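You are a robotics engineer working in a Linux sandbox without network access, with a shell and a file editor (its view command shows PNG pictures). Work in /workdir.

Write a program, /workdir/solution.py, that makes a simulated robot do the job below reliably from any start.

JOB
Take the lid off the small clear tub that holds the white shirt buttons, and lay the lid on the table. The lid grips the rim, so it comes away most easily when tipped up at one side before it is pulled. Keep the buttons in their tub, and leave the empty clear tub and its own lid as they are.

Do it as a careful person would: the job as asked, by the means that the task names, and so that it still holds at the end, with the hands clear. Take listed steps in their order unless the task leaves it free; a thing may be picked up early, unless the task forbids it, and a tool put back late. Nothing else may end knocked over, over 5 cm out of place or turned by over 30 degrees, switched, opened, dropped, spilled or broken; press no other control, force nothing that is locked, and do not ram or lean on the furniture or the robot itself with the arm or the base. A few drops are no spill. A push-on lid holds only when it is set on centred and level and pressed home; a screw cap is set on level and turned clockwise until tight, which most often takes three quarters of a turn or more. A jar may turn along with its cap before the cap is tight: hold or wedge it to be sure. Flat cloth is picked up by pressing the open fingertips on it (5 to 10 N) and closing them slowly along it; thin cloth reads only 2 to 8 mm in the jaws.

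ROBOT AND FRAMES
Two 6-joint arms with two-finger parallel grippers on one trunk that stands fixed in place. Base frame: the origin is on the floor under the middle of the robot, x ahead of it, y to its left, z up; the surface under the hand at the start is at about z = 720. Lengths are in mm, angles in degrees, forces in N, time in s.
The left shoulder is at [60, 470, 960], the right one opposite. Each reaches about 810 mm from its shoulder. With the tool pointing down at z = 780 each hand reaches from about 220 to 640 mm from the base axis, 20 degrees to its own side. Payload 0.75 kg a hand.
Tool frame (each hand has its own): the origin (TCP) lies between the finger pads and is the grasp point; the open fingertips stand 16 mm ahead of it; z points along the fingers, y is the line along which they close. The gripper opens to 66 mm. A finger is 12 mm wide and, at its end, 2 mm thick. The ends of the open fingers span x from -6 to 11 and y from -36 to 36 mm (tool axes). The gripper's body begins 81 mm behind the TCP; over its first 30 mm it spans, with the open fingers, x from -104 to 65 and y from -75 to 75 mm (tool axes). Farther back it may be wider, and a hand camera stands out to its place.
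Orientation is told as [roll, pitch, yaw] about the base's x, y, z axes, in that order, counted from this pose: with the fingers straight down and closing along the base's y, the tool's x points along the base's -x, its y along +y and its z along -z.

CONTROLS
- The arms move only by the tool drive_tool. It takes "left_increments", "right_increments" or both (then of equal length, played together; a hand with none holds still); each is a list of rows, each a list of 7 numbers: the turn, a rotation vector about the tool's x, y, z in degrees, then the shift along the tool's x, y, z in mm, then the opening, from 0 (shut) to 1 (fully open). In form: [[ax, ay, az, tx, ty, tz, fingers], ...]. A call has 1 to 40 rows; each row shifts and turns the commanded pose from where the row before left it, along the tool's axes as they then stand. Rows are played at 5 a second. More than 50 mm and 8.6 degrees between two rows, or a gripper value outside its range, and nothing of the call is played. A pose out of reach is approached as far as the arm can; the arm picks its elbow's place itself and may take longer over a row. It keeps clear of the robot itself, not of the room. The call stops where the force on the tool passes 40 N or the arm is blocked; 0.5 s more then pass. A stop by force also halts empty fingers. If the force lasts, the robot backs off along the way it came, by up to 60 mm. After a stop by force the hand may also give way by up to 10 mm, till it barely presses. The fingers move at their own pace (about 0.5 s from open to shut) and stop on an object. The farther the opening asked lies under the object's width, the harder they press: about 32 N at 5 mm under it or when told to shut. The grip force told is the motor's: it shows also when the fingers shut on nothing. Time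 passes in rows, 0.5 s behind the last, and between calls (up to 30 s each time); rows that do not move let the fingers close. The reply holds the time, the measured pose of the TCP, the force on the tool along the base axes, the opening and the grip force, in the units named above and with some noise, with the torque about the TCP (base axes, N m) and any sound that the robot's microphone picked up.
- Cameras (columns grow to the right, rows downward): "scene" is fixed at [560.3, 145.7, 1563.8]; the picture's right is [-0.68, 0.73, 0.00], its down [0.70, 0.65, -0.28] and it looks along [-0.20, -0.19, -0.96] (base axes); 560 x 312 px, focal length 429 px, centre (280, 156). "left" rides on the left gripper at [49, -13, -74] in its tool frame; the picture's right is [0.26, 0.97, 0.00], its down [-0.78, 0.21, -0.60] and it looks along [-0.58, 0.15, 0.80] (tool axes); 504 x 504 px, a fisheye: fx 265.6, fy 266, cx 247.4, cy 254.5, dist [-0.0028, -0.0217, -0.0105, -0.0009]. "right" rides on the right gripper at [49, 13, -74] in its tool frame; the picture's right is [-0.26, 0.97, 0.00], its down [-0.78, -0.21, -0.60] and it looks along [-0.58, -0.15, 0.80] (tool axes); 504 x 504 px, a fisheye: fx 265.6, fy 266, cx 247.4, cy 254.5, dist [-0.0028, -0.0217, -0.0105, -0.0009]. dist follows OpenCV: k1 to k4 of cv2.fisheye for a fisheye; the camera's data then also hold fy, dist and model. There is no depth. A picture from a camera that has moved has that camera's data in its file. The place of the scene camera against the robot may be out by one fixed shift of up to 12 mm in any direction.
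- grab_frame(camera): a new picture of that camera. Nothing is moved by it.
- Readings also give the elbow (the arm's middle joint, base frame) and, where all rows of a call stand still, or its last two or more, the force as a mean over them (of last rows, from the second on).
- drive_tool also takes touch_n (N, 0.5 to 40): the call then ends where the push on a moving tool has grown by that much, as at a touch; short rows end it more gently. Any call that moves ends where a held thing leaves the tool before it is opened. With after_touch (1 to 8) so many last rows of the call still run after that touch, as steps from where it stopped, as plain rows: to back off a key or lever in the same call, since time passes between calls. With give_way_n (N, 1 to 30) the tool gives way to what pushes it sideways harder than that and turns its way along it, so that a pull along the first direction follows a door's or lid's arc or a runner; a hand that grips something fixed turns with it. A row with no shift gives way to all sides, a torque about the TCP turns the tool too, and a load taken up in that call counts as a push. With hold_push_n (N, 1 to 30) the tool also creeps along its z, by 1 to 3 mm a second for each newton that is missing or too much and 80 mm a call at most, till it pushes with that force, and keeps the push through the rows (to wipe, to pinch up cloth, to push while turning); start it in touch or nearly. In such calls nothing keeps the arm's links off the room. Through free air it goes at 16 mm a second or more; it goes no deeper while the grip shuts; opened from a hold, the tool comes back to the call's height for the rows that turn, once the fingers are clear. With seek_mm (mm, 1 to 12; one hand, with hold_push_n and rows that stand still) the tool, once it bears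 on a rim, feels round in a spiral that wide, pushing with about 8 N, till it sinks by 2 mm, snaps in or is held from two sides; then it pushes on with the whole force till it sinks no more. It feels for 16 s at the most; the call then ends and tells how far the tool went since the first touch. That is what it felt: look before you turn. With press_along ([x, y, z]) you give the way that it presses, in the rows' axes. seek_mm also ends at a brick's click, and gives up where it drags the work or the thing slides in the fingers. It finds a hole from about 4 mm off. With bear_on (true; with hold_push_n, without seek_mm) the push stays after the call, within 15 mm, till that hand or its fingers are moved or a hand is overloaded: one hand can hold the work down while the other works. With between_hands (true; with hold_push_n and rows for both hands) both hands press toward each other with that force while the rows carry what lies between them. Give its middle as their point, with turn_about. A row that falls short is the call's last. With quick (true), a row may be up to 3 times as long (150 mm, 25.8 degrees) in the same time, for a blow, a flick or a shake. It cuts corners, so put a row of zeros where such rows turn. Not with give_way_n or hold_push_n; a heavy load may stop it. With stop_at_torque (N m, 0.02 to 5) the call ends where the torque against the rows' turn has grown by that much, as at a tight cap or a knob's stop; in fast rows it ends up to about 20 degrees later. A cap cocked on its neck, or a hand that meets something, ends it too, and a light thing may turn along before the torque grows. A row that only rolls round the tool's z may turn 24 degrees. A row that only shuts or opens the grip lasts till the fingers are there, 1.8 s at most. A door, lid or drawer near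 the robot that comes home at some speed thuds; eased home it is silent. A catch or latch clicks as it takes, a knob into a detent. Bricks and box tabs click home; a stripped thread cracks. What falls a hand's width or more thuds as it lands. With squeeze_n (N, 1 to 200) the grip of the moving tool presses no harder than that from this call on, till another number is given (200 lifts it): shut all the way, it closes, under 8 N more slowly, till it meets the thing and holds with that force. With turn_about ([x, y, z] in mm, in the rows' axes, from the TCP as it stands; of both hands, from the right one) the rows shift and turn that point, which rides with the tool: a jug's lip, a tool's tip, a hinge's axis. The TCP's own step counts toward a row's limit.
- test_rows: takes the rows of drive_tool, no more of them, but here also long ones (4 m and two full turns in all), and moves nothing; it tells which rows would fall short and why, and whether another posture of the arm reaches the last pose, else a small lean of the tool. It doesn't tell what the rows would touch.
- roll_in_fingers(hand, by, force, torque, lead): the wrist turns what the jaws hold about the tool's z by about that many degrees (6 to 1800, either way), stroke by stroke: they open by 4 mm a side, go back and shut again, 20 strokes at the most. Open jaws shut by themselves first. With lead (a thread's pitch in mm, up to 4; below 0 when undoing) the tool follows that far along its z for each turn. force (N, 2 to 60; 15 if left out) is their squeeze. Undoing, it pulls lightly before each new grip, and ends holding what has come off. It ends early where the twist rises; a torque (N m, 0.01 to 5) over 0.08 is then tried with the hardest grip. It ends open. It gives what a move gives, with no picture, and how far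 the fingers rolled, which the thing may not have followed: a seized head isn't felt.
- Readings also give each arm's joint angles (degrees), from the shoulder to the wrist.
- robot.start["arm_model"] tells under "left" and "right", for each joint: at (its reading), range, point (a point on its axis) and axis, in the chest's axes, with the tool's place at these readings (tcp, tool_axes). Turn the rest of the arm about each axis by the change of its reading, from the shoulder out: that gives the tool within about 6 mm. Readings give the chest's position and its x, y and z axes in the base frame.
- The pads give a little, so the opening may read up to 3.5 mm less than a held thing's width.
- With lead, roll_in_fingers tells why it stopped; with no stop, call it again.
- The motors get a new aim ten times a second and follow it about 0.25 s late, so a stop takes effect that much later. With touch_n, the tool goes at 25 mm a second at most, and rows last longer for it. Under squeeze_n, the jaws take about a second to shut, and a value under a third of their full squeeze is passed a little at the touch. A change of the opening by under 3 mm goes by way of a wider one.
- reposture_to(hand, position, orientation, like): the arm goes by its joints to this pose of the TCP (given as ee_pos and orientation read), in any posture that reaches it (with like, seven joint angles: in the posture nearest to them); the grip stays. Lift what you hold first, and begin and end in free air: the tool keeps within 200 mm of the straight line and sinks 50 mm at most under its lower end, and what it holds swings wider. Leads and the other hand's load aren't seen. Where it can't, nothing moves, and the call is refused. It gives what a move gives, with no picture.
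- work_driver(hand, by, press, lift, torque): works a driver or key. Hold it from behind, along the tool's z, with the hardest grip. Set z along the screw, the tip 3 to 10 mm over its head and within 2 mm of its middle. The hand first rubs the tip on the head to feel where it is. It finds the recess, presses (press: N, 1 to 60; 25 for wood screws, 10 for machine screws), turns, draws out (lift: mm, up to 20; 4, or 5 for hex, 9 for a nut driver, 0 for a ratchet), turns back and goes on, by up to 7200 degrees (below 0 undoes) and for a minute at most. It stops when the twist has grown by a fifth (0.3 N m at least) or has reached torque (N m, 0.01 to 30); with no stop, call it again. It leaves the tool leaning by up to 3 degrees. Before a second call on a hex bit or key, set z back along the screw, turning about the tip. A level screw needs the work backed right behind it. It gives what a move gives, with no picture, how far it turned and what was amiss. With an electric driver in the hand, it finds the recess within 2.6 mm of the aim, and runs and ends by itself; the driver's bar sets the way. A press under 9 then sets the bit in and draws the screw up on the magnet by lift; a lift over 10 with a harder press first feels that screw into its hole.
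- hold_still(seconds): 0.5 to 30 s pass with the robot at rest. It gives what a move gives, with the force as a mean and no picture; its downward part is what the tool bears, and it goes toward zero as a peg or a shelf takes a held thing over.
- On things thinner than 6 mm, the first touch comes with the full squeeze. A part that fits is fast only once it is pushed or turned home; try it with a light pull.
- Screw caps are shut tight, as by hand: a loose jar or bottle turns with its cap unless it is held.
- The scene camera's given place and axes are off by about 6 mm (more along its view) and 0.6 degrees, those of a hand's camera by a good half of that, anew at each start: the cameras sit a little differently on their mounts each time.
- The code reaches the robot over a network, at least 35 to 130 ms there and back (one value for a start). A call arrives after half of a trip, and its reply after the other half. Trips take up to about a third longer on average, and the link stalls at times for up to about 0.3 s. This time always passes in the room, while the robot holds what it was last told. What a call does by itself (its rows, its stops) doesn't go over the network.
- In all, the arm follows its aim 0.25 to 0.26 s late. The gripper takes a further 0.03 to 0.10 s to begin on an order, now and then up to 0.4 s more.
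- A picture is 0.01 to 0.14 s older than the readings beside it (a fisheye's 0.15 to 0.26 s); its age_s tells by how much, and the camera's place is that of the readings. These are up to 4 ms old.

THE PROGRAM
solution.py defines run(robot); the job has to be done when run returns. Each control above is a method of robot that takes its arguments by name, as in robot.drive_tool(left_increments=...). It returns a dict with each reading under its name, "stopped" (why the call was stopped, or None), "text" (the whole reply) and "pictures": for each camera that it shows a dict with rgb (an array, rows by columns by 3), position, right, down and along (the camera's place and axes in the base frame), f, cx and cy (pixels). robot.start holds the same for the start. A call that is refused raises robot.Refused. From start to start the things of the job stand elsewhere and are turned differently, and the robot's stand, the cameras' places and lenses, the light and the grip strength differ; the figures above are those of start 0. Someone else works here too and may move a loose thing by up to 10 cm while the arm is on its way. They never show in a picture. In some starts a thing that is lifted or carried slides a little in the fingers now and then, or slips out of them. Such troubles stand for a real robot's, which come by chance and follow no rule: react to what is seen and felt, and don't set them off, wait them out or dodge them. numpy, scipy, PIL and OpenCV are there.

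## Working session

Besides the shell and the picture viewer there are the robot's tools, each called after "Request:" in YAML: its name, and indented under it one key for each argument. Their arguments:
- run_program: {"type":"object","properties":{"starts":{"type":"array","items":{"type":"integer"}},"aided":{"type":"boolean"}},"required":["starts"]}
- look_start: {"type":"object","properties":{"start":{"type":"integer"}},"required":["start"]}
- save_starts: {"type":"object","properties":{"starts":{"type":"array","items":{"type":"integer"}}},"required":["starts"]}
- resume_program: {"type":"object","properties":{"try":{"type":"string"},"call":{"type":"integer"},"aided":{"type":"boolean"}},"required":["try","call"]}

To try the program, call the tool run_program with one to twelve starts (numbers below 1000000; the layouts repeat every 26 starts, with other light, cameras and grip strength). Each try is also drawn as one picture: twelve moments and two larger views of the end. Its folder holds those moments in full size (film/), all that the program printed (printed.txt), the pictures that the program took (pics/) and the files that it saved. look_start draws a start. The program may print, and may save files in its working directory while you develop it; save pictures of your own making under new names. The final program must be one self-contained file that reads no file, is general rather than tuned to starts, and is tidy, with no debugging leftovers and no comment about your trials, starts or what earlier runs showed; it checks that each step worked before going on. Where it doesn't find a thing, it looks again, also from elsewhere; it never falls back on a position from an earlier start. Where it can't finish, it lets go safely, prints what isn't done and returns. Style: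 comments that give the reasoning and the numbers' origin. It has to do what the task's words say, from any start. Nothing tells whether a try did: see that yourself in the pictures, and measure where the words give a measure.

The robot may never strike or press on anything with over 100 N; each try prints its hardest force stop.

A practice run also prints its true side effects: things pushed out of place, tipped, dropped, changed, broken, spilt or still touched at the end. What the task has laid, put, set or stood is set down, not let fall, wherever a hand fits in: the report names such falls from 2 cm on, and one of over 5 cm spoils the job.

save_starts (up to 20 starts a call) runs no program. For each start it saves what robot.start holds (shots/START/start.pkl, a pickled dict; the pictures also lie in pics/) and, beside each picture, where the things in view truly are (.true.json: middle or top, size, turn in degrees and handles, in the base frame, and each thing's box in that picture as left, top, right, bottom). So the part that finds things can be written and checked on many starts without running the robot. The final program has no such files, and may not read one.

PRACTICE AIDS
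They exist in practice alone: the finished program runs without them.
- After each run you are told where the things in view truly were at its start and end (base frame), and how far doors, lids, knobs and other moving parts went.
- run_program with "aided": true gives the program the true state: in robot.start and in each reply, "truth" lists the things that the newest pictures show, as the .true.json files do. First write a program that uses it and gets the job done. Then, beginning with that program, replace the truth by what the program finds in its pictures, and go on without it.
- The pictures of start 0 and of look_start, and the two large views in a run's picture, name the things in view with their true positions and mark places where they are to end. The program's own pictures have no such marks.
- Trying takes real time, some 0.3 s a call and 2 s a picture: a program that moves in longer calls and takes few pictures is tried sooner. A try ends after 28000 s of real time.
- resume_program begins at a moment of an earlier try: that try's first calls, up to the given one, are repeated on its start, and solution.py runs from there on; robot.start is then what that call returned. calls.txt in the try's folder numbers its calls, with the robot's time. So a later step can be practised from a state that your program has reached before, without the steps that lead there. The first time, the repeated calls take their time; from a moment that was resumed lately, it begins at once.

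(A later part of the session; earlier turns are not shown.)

View /workdir/pics/sheet0.png

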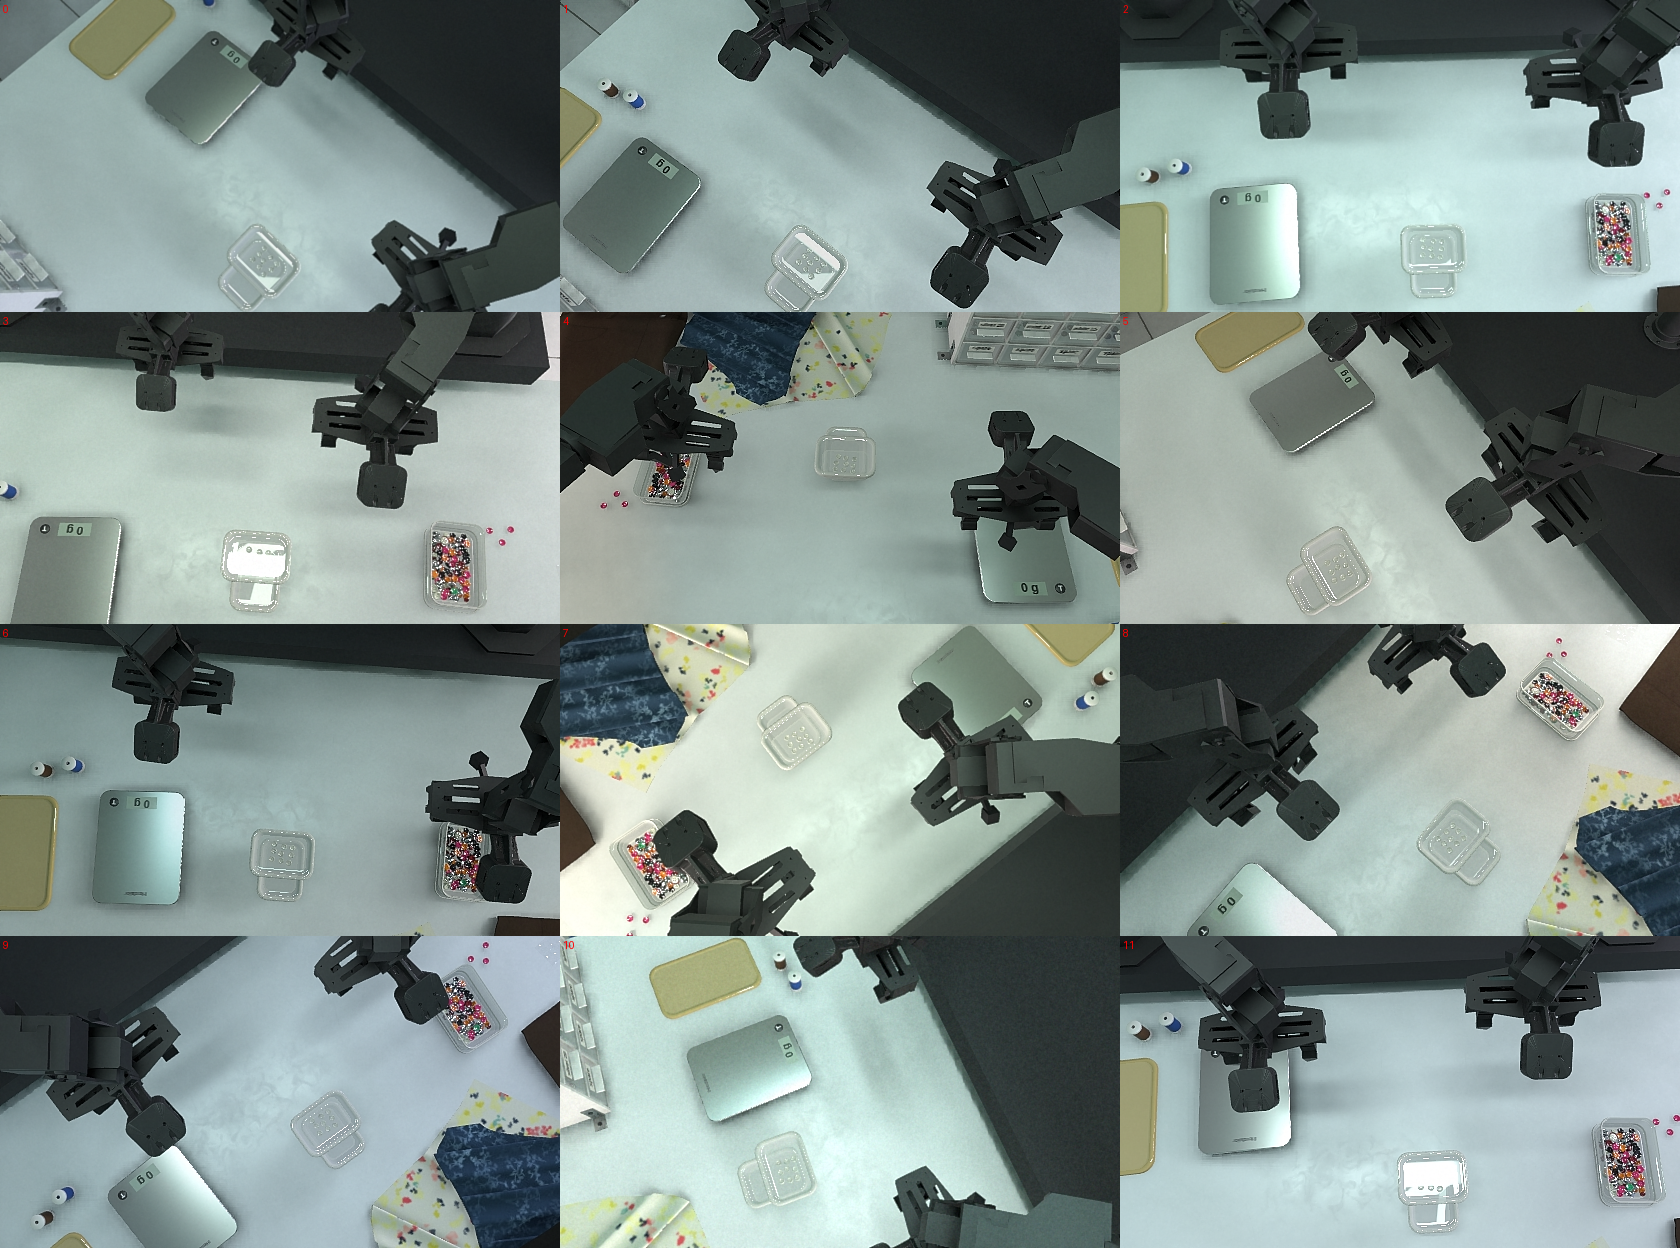

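View /workdir/pics/sheet1.png

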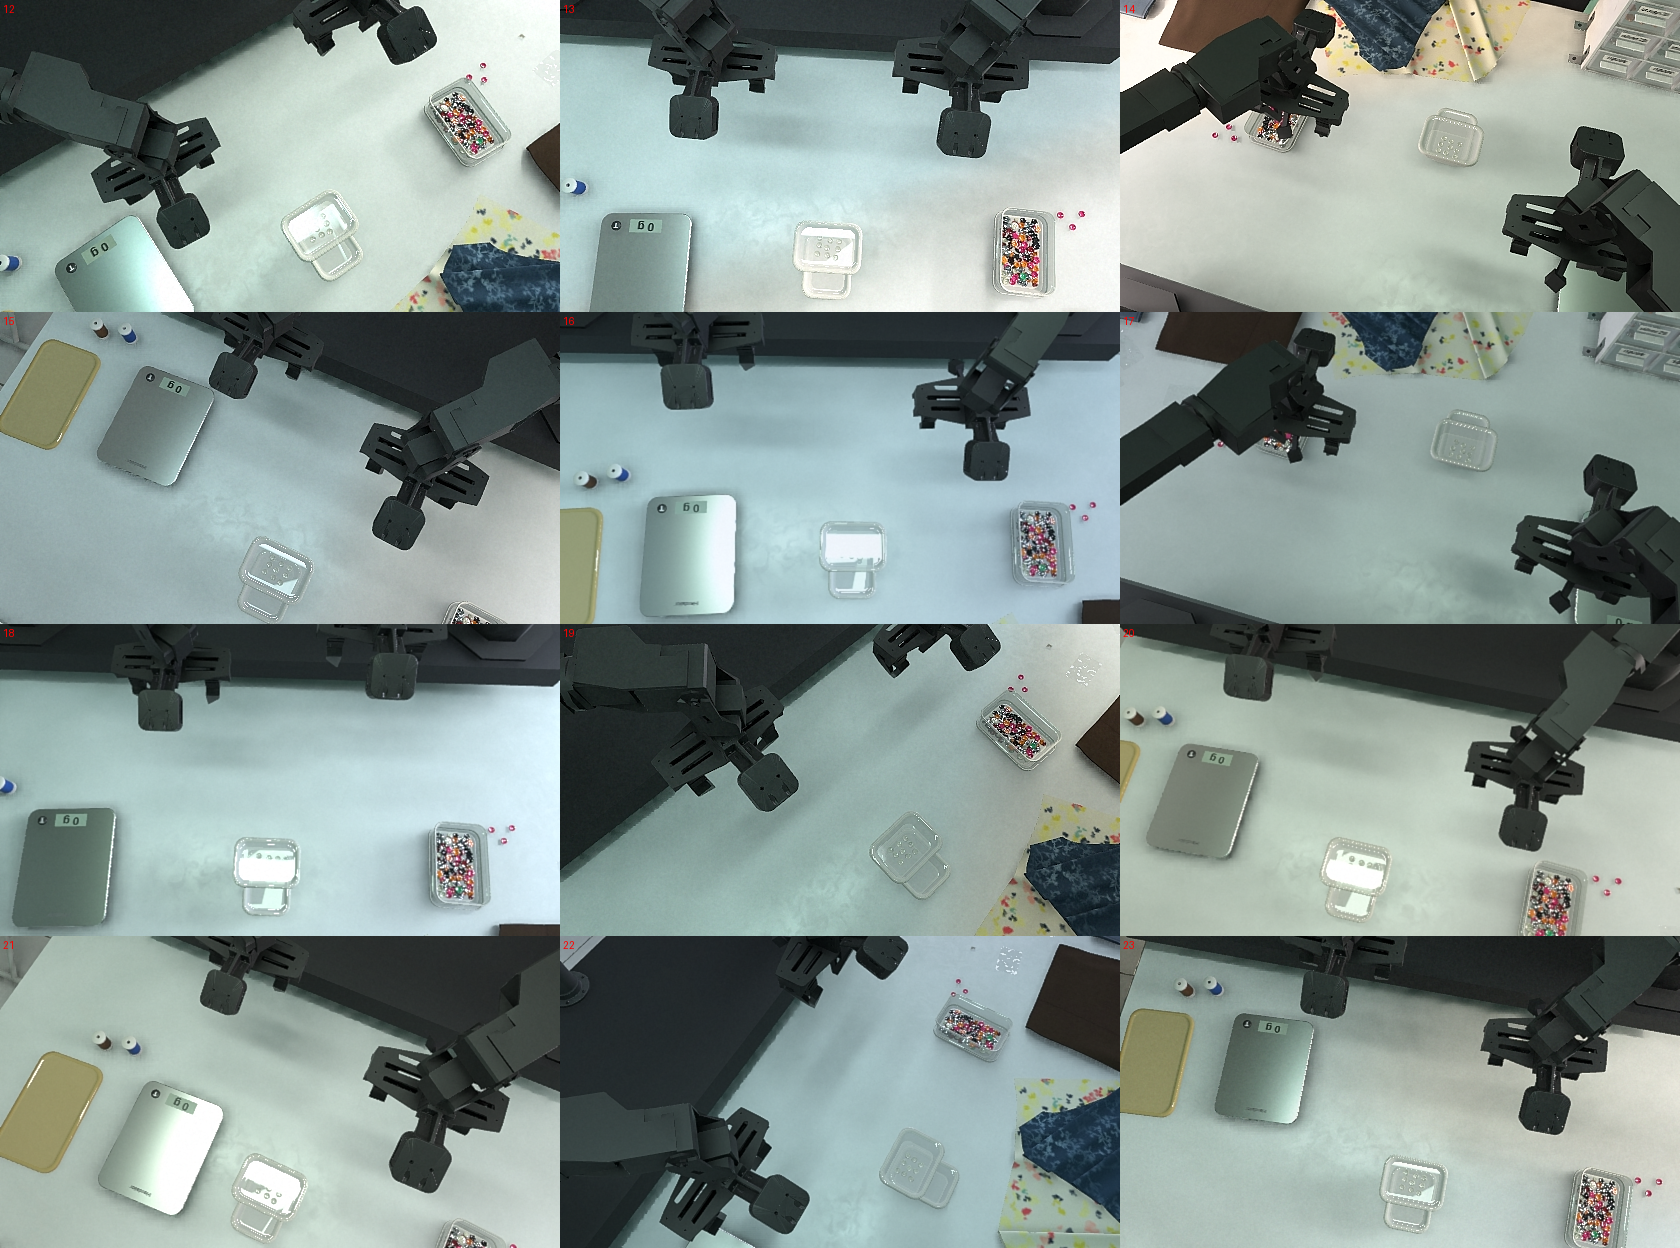

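```bash
mkdir -p /workdir/dev; cd /workdir; cat > dev/lib.py <<'E'
import numpy as np, cv2, pickle, json
from scipy.spatial.transform import Rotation as Rot
DOWN = np.diag([-1.0, 1.0, -1.0])
def ori2R(o): return Rot.from_euler('xyz', o, degrees=True).as_matrix() @ DOWN
def R2ori(R): return Rot.from_matrix(R @ DOWN).as_euler('xyz', degrees=True)
def unit(v): v=np.asarray(v,float); return v/np.linalg.norm(v)
def aimR(az, dip, roll=0):
    """fingers point along heading az, dip below level; roll 0: closing level, camera underneath"""
    a,d=np.radians(az),np.radians(dip)
    z=np.array([np.cos(a)*np.cos(d),np.sin(a)*np.cos(d),-np.sin(d)])
    y=np.array([-np.sin(a),np.cos(a),0]); x=np.cross(y,z)
    return np.column_stack([x,y,z])@Rot.from_euler('z',roll,degrees=True).as_matrix()
class Bot:
    def __init__(s, robot):
        s.r=robot; s.last=robot.start; s.log=[]
        s.cmd={h:s.pose(h) for h in ('left','right')}
        s.grip={h:min(1,s.last[h+'_opening']/66) for h in s.cmd}
    def pose(s,h): return np.array(s.last[h+'_ee_pos'],float), ori2R(s.last[h+'_orientation'])
    def rows(s,h,p,R,g,n):
        p0,R0=s.cmd[h]
        rv=Rot.from_matrix(R0.T@R).as_rotvec()/n
        out=[];Rc=R0
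        for i in range(n):
            out.append([*np.degrees(rv),*(Rc.T@(p-p0)/n),g]); Rc=Rc@Rot.from_rotvec(rv).as_matrix()
        return [[float(v) for v in r] for r in out]
    def move(s,tg,step=30,turn=7,still=0,tag='',**kw):
        n=1; T={}
        for h,t in tg.items():
            p,R,g=t
            p=s.cmd[h][0] if p is None else np.array(p,float); R=s.cmd[h][1] if R is None else R; g=s.grip[h] if g is None else g
            T[h]=(p,R,g)
            n=max(n,int(np.ceil(np.linalg.norm(p-s.cmd[h][0])/step)),int(np.ceil(np.degrees(Rot.from_matrix(s.cmd[h][1].T@R).magnitude())/turn)))
        rows={h:s.rows(h,*T[h],n)+[[0,0,0,0,0,0,float(T[h][2])]]*still for h in T}
        for i in range(0,n+still,40):
            s.last=s.r.drive_tool(**{h+'_increments':rows[h][i:i+40] for h in T},**kw)
            if s.last['stopped']: break
        for h in T:
            s.cmd[h]=T[h][:2]; s.grip[h]=T[h][2]
            if s.last['stopped']: s.cmd[h]=s.pose(h)
            p,R=s.pose(h)
            print(tag,h,'t',s.last['time'],'cmd',np.round(T[h][0],1),'err',np.round(p-T[h][0],1),'rot',np.round(Rot.from_matrix(R@T[h][1].T).as_rotvec(degrees=True),1),'F',s.last[h+'_force'],'open',s.last[h+'_opening'],s.last[h+'_grip_force'],'q',s.last[h+'_joint angles'],s.last['stopped'])
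        for l in s.last['text'].split('\n'):
            if 'sound' in l.lower() or 'heard' in l.lower(): print('   ',l)
        return s.last
    def truth(s,rep=None):
        rep=rep or s.last
        t=rep.get('truth')
        if isinstance(t,dict): t=t.get('things')
        return {x['name']:x for x in (t or [])}
    def show(s,rep=None):
        for n,x in s.truth(rep).items():
            if 'shirt button tub' in n or 'sorting' in n: print('      ',n,x['centre'],x['yaw'],x['tilt'],x['foot_top_z'])
    def grab(s,c):
        r=s.r.grab_frame(camera=c); return r
E
cat > dev/e1.py <<'E'
def run(robot):
    b=Bot(robot)
    print(robot.start.get('truth'))
    c=np.array(b.truth()['shirt button tub']['centre'])
    r=b.move({'left':(c+[-120,0,90],aimR(0,60),1)})
    print(r['text']); print(r.keys(), r['pictures'].keys())
    r=b.grab('left'); print(r['text'], r.keys())
    b.move({'left':(None,None,1)},still=2)
    b.move({'left':(None,None,1)},still=2)
    b.move({'left':(c+[-75,0,10],aimR(0,45),1)}); b.grab('left')
    b.move({'left':(c+[-65,0,-5],aimR(0,35),1)}); b.grab('left')
    b.move({'right':(c+[-110,-150,15],aimR(50,35),1)}); b.grab('right'); b.grab('scene')
    b.move({'left':(None,None,0)},still=3); b.grab('left'); b.grab('right')
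    b.move({'left':(c+[-100,100,60],aimR(-45,45),1)}); b.grab('left')
    b.move({'left':(c+[-60,75,5],aimR(-45,40),1)}); b.grab('left')
    b.move({'left':(c+[-20,130,30],aimR(-90,40),1)})
    b.move({'left':(c+[0,82,-3],aimR(-90,35),1)}); b.grab('left');b.grab('right')
    b.move({'left':(c+[0,82,70],aimR(-90,70),1)}); b.grab('left')
    b.move({'left':(c+[0,20,55],aimR(-90,90),1)}); b.grab('left'); b.grab('right')
E
cat dev/lib.py dev/e1.py > solution.py
```

```text
(no output)
```

Request:
run_program:
  starts: [0]
  aided: true

```text
start 0: the program ran to its end; ended at 20 s after 27 calls; force stops 0; side effects: none; picture: runs/004_start0/film.png
truly, at the start (base frame, mm): shirt button tub middle [560.0, 79.0, 782.0], turned 0.0 degrees; white table top [570.0, 165.0, 720.0], turned -90.0 degrees; shirt button tub lid middle [560.0, 79.0, 801.0], turned 0.0 degrees; 12.5 mm flower button middle [506.0, 403.0, 730.0], turned 52.0 degrees; 15 mm domed button middle [486.0, 411.0, 727.0], turned -26.0 degrees; 15 mm domed button middle [499.0, 412.0, 729.0], turned 84.0 degrees; 12.5 mm button middle [508.0, 415.0, 730.0], turned -54.0 degrees; 15 mm button middle [498.0, 424.0, 730.0], turned 48.0 degrees; 10 mm button middle [486.0, 430.0, 728.0], turned -159.0 degrees; 15 mm flower button middle [515.0, 426.0, 730.0], turned 102.0 degrees; 12.5 mm flower button middle [486.0, 442.0, 728.0], turned -63.0 degrees; sorting tub lid middle [590.0, 80.0, 758.0], turned -90.0 degrees; 15 mm flower button middle [519.0, 437.0, 733.0], turned -81.0 degrees; 12.5 mm flower button middle [495.0, 440.0, 726.0], turned 36.0 degrees; mixed button tub middle [543.0, 433.0, 745.0], turned -93.0 degrees; 12.5 mm domed button middle [504.0, 446.0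, 730.0], turned 135.0 degrees
truly, at the end (base frame, mm): shirt button tub middle [597.0, 62.0, 782.0], turned -7.0 degrees; white table top [570.0, 165.0, 720.0], turned -90.0 degrees; 11 mm shirt button middle [586.0, 84.0, 766.0], turned -12.0 degrees; 11 mm shirt button middle [599.0, 81.0, 766.0], turned 43.0 degrees; sorting tub lid middle [591.0, 79.0, 758.0], turned -90.0 degrees; shirt button tub lid middle [597.0, 62.0, 801.0], turned -7.0 degrees; 11 mm shirt button middle [582.0, 69.0, 766.0], turned -15.0 degrees; 11 mm shirt button middle [614.0, 76.0, 766.0], turned 75.0 degrees; 11 mm shirt button middle [596.0, 62.0, 766.0], turned 51.0 degrees; 11 mm shirt button middle [576.0, 51.0, 766.0], turned -11.0 degrees; 11 mm shirt button middle [610.0, 61.0, 766.0], turned 34.0 degrees; sorting tub middle [590.0, 80.0, 740.0], turned -90.0 degrees; 11 mm shirt button middle [590.0, 49.0, 766.0], turned 67.0 degrees; 11 mm shirt button middle [605.0, 44.0, 766.0], turned 34.0 degrees; scale middle [383.0, -260.0, 729.0], turned -87.0 degrees; scale tare button middle [300.0, -319.0, 739.0], slid to -0.0 (shut 0.0, open 2.0)
truly, parts that move: scale tare button slides from 0 (shut) to 2 (open) mm: -0 at the start, -0 to -0 on the way, -0 at the end
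 0.0, 0.0], [0.0, 1.0, 0.0], [0.0, 0.0, 1.0]]
dict_keys(['stopped', 'text', 'time', 'left_ee_pos', 'left_orientation', 'left_force', 'left_moment', 'left_opening', 'left_grip_force', 'left_joint angles', 'left_elbow', 'right_ee_pos', 'right_orientation', 'right_force', 'right_moment', 'right_opening', 'right_grip_force', 'right_joint angles', 'right_elbow', "left joints allow a turn about the tool's z of", 'chest position', 'chest axes', 'truth', 'pictures']) dict_keys([])
taken dict_keys(['stopped', 'text', 'taken', 'truth', 'pictures'])
 left t 3.2 cmd [440.  79. 872.] err [0.  3.1 4. ] rot [ 0.3 -0.2  0.2] F [-8.1, 11.2, 2.4] open 66.1 0.2 q [54.3, 32.3, 0.0, 84.1, -32.5, 50.1, 72.6] None
 left t 4.4 cmd [440.  79. 872.] err [0.1 2.7 4.1] rot [ 0.3 -0.2  0.2] F [-7.7, 11.1, 2.9] open 66.1 0.1 q [54.3, 32.3, 0.0, 84.0, -32.5, 50.1, 72.6] None
 left t 5.8 cmd [485.  79. 792.] err [-0.8  0.6  5.5] rot [ 0.1 -0.  -0. ] F [-6.9, 7.7, 5.8] open 66.1 0.0 q [54.1, 44.6, 0.0, 85.5, -64.3, 39.4, 102.4] None
 left t 7.0 cmd [495.  79. 777.] err [ 3.6 -1.5  8.9] rot [-0.6 -0.1  0.1] F [3.2, -2.6, 4.2] open 66.1 0.0 q [54.9, 49.0, 0.0, 85.7, -83.8, 42.3, 121.3] None
 right t 9.6 cmd [450. -71. 797.] err [-41.    5.5  47. ] rot [ -5.2  12.5 -11.7] F [0.5, 1.9, 2.5] open 66.1 0.1 q [51.2, 26.5, 0.0, 108.3, -61.2, 6.2, 74.2] None
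 left t 11.7 cmd [495.  79. 777.] err [ 3.7 -1.   7.4] rot [-0.6 -0.5  0.2] F [2.7, -2.7, 2.2] open 0.0 24.6 q [55.0, 49.4, 0.0, 85.9, -84.8, 42.5, 122.4] None
 left t 13.9 cmd [460. 179. 842.] err [  5.  -18.4 -20.4] rot [-0.3 -1.   8.5] F [8.9, -8.8, -10.0] open 66.1 0.1 q [37.9, 26.6, 0.0, 116.9, -171.8, 9.5, 172.6] None
 left t 15.2 cmd [500. 154. 787.] err [ -1.4 -11.4   2.7] rot [ 0.3 -0.9  8.6] F [-10.3, 7.1, 8.1] open 66.1 0.0 q [37.1, 36.5, 0.0, 109.7, -176.2, 16.7, 176.1] None
 left t 16.2 cmd [540. 209. 812.] err [-40.9 -66.5 -22.1] rot [-0.3 -1.1 53.6] F [-7.6, 5.9, 6.2] open 66.1 0.1 q [37.1, 36.5, 0.0, 109.6, -176.1, 16.8, 176.1] None
 left t 17.2 cmd [560. 161. 779.] err [-36.7 -27.9  -3.8] rot [ 2.2 -0.3 54.6] F [-12.0, 7.9, 7.4] open 66.1 0.0 q [36.6, 42.0, 0.0, 104.0, -174.7, 19.2, 174.7] None
 left t 18.6 cmd [560. 161. 852.] err [-41.7 -23.1 -81.7] rot [-20.3 -11.5  53.5] F [-3.5, -1.9, -7.9] open 66.1 0.1 q [36.4, 40.6, 0.0, 99.9, -157.0, 3.2, 156.9] None
 left t 19.9 cmd [560.  99. 837.] err [ -9.7  18.9 -39. ] rot [-32.9 -15.5  52.3] F [-15.4, 10.0, 3.6] open 66.1 0.2 q [35.2, 42.8, 0.0, 83.5, -175.3, -18.8, 175.3] None
```

```bash
cd /workdir/runs/004_start0; ls . pics film; cat calls.txt | cut -c1-200; head -c 6000 printed.txt | tail -c 2500
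```

```text
.:
calls.txt
film
film.png
pics
printed.txt
solution.py

film:
00_0s.png
01_0s.png
02_6s.png
03_6s.png
04_6s.png
05_10s.png
06_10s.png
07_15s.png
08_15s.png
09_15s.png
10_20s.png
11_20s.png

pics:
000_left.json
000_left.png
000_right.json
000_right.png
000_scene.json
000_scene.png
002_left.json
002_left.png
007_left.json
007_left.png
009_left.json
009_left.png
011_right.json
011_right.png
012_scene.json
012_scene.png
014_left.json
014_left.png
015_right.json
015_right.png
017_left.json
017_left.png
020_left.json
020_left.png
023_left.json
023_left.png
024_right.json
024_right.png
026_left.json
026_left.png
028_left.json
028_left.png
029_right.json
029_right.png
1 1.8 s drive_tool
2 1.9 s grab_frame
3 3.2 s drive_tool
4 4.4 s drive_tool
5 5.8 s drive_tool
6 6.0 s grab_frame
7 7.0 s drive_tool
8 7.1 s grab_frame
9 9.6 s drive_tool
10 9.7 s grab_frame
11 9.8 s grab_frame
12 11.7 s drive_tool
13 11.8 s grab_frame
14 12.0 s grab_frame
15 13.9 s drive_tool
16 14.0 s grab_frame
17 15.2 s drive_tool
18 15.4 s grab_frame
19 16.2 s drive_tool
20 17.2 s drive_tool
21 17.4 s grab_frame
22 17.5 s grab_frame
23 18.6 s drive_tool
24 18.7 s grab_frame
25 19.9 s drive_tool
26 20.0 s grab_frame
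27 20.2 s grab_frame
 0.0, 0.0], [0.0, 1.0, 0.0], [0.0, 0.0, 1.0]]
dict_keys(['stopped', 'text', 'time', 'left_ee_pos', 'left_orientation', 'left_force', 'left_moment', 'left_opening', 'left_grip_force', 'left_joint angles', 'left_elbow', 'right_ee_pos', 'right_orientation', 'right_force', 'right_moment', 'right_opening', 'right_grip_force', 'right_joint angles', 'right_elbow', "left joints allow a turn about the tool's z of", 'chest position', 'chest axes', 'truth', 'pictures']) dict_keys([])
taken dict_keys(['stopped', 'text', 'taken', 'truth', 'pictures'])
 left t 3.2 cmd [440.  79. 872.] err [0.  3.1 4. ] rot [ 0.3 -0.2  0.2] F [-8.1, 11.2, 2.4] open 66.1 0.2 q [54.3, 32.3, 0.0, 84.1, -32.5, 50.1, 72.6] None
 left t 4.4 cmd [440.  79. 872.] err [0.1 2.7 4.1] rot [ 0.3 -0.2  0.2] F [-7.7, 11.1, 2.9] open 66.1 0.1 q [54.3, 32.3, 0.0, 84.0, -32.5, 50.1, 72.6] None
 left t 5.8 cmd [485.  79. 792.] err [-0.8  0.6  5.5] rot [ 0.1 -0.  -0. ] F [-6.9, 7.7, 5.8] open 66.1 0.0 q [54.1, 44.6, 0.0, 85.5, -64.3, 39.4, 102.4] None
 left t 7.0 cmd [495.  79. 777.] err [ 3.6 -1.5  8.9] rot [-0.6 -0.1  0.1] F [3.2, -2.6, 4.2] open 66.1 0.0 q [54.9, 49.0, 0.0, 85.7, -83.8, 42.3, 121.3] None
 right t 9.6 cmd [450. -71. 797.] err [-41.    5.5  47. ] rot [ -5.2  12.5 -11.7] F [0.5, 1.9, 2.5] open 66.1 0.1 q [51.2, 26.5, 0.0, 108.3, -61.2, 6.2, 74.2] None
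 left t 11.7 cmd [495.  79. 777.] err [ 3.7 -1.   7.4] rot [-0.6 -0.5  0.2] F [2.7, -2.7, 2.2] open 0.0 24.6 q [55.0, 49.4, 0.0, 85.9, -84.8, 42.5, 122.4] None
 left t 13.9 cmd [460. 179. 842.] err [  5.  -18.4 -20.4] rot [-0.3 -1.   8.5] F [8.9, -8.8, -10.0] open 66.1 0.1 q [37.9, 26.6, 0.0, 116.9, -171.8, 9.5, 172.6] None
 left t 15.2 cmd [500. 154. 787.] err [ -1.4 -11.4   2.7] rot [ 0.3 -0.9  8.6] F [-10.3, 7.1, 8.1] open 66.1 0.0 q [37.1, 36.5, 0.0, 109.7, -176.2, 16.7, 176.1] None
 left t 16.2 cmd [540. 209. 812.] err [-40.9 -66.5 -22.1] rot [-0.3 -1.1 53.6] F [-7.6, 5.9, 6.2] open 66.1 0.1 q [37.1, 36.5, 0.0, 109.6, -176.1, 16.8, 176.1] None
 left t 17.2 cmd [560. 161. 779.] err [-36.7 -27.9  -3.8] rot [ 2.2 -0.3 54.6] F [-12.0, 7.9, 7.4] open 66.1 0.0 q [36.6, 42.0, 0.0, 104.0, -174.7, 19.2, 174.7] None
 left t 18.6 cmd [560. 161. 852.] err [-41.7 -23.1 -81.7] rot [-20.3 -11.5  53.5] F [-3.5, -1.9, -7.9] open 66.1 0.1 q [36.4, 40.6, 0.0, 99.9, -157.0, 3.2, 156.9] None
 left t 19.9 cmd [560.  99. 837.] err [ -9.7  18.9 -39. ] rot [-32.9 -15.5  52.3] F [-15.4, 10.0, 3.6] open 66.1 0.2 q [35.2, 42.8, 0.0, 83.5, -175.3, -18.8, 175.3] None
```

View /workdir/runs/004_start0/film.png

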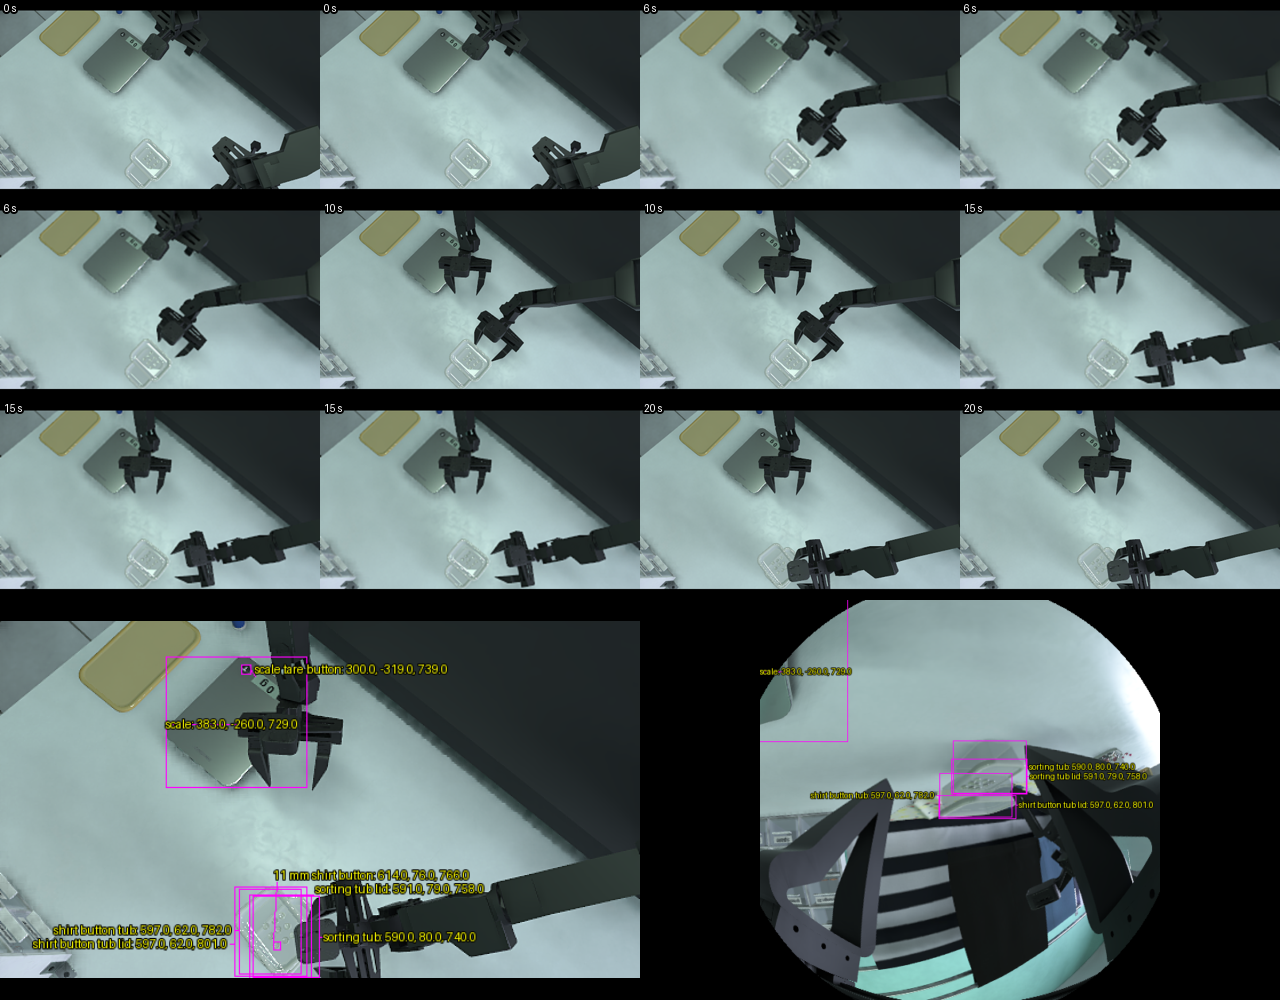

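```bash
cd /workdir; cat > dev/sheet.py <<'E'
import sys,cv2,numpy as np
def sheet(files,out,cols=2,scale=1.6,crop=None,rot=False,clahe=False):
    ims=[]
    for f in files:
        im=cv2.imread(f) if isinstance(f,str) else f
        if crop: im=im[crop[1]:crop[3],crop[0]:crop[2]]
        if rot: im=im[::-1,::-1]
        im=cv2.resize(np.ascontiguousarray(im),None,fx=scale,fy=scale,interpolation=cv2.INTER_CUBIC)
        if clahe:
            l=cv2.cvtColor(im,cv2.COLOR_BGR2LAB); l[...,0]=cv2.createCLAHE(3,(4,4)).apply(l[...,0]); im=cv2.cvtColor(l,cv2.COLOR_LAB2BGR)
        if isinstance(f,str): cv2.putText(im,'/'.join(f.split('/')[-3::2]),(4,16),0,0.5,(0,0,255),1)
        ims.append(im)
    h=max(i.shape[0] for i in ims); w=max(i.shape[1] for i in ims)
    W=np.zeros((h*((len(ims)+cols-1)//cols),w*cols,3),np.uint8)
    for k,i in enumerate(ims): W[k//cols*h:k//cols*h+i.shape[0],k%cols*w:k%cols*w+i.shape[1]]=i
    cv2.imwrite(out,W)
E
python3 -c "
import sys; sys.path.insert(0,'dev')
from sheet import *
d='runs/004_start0/pics/'
sheet([d+x+'.png' for x in ['002_left','007_left','009_left','020_left']],'pics/a.png',rot=True,scale=1.7)
"
```

```text
(no output)
```

View /workdir/pics/a.png

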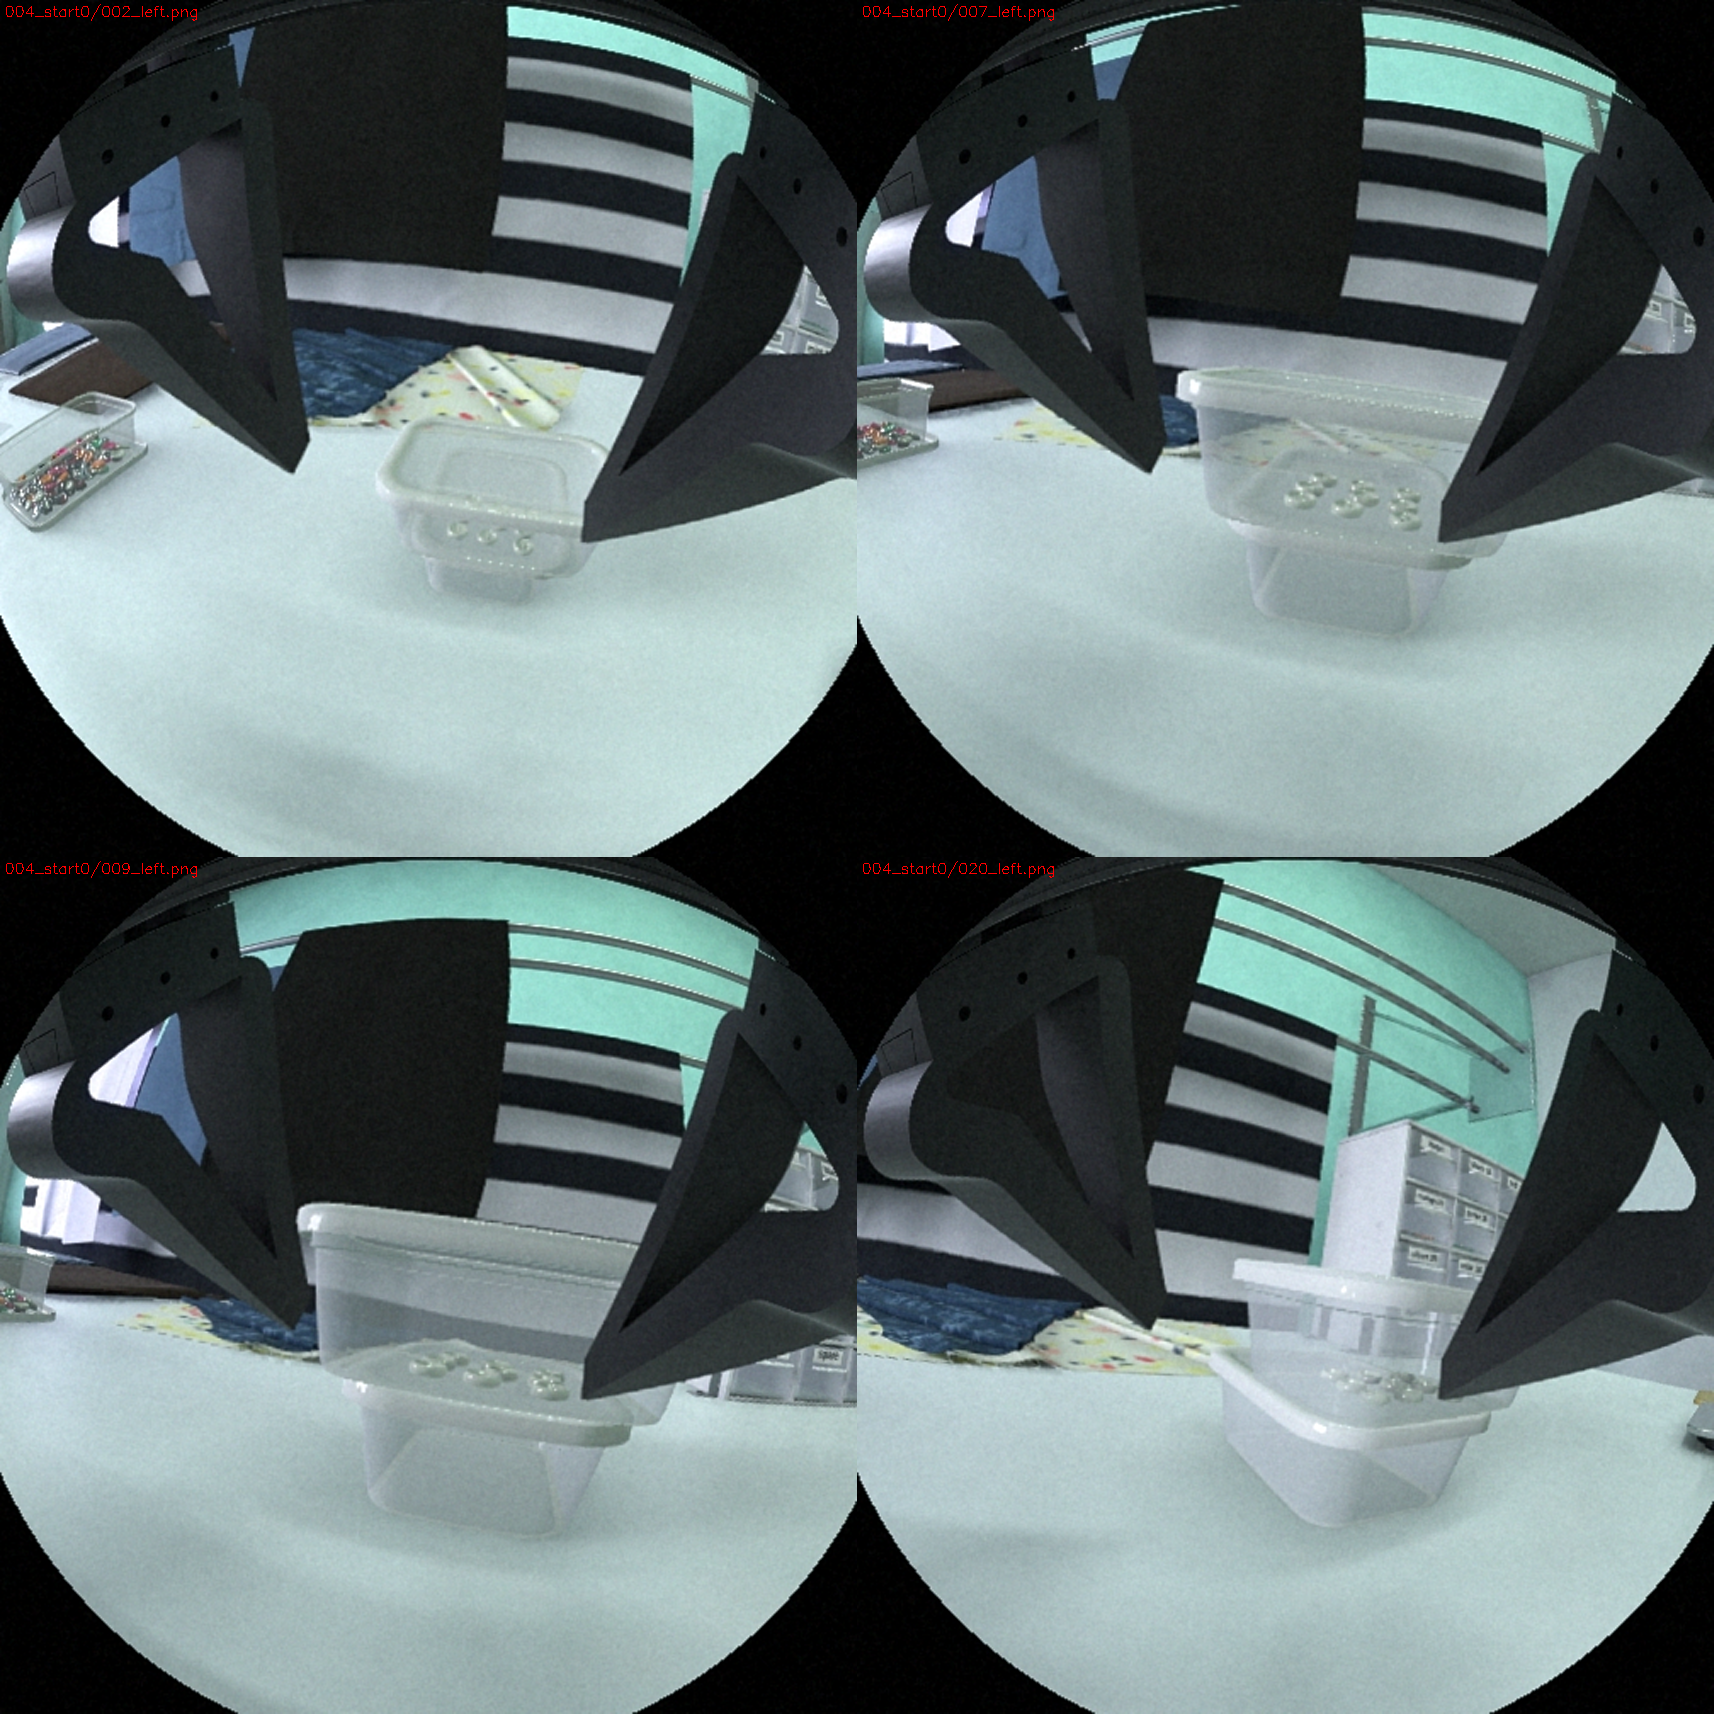

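```bash
cd /workdir; python3 -c "
import sys; sys.path.insert(0,'dev')
from sheet import *
d='runs/004_start0/pics/'
sheet([d+x+'.png' for x in ['002_left','007_left','009_left','020_left','014_left','023_left']],'pics/a.png',rot=True,scale=3.2,crop=(90,110,350,320),clahe=True)
sheet([d+x+'.png' for x in ['017_left','026_left','028_left','015_right','024_right','029_right']],'pics/b.png',rot=True,scale=1.3,cols=3)
"
```

```text
(no output)
```

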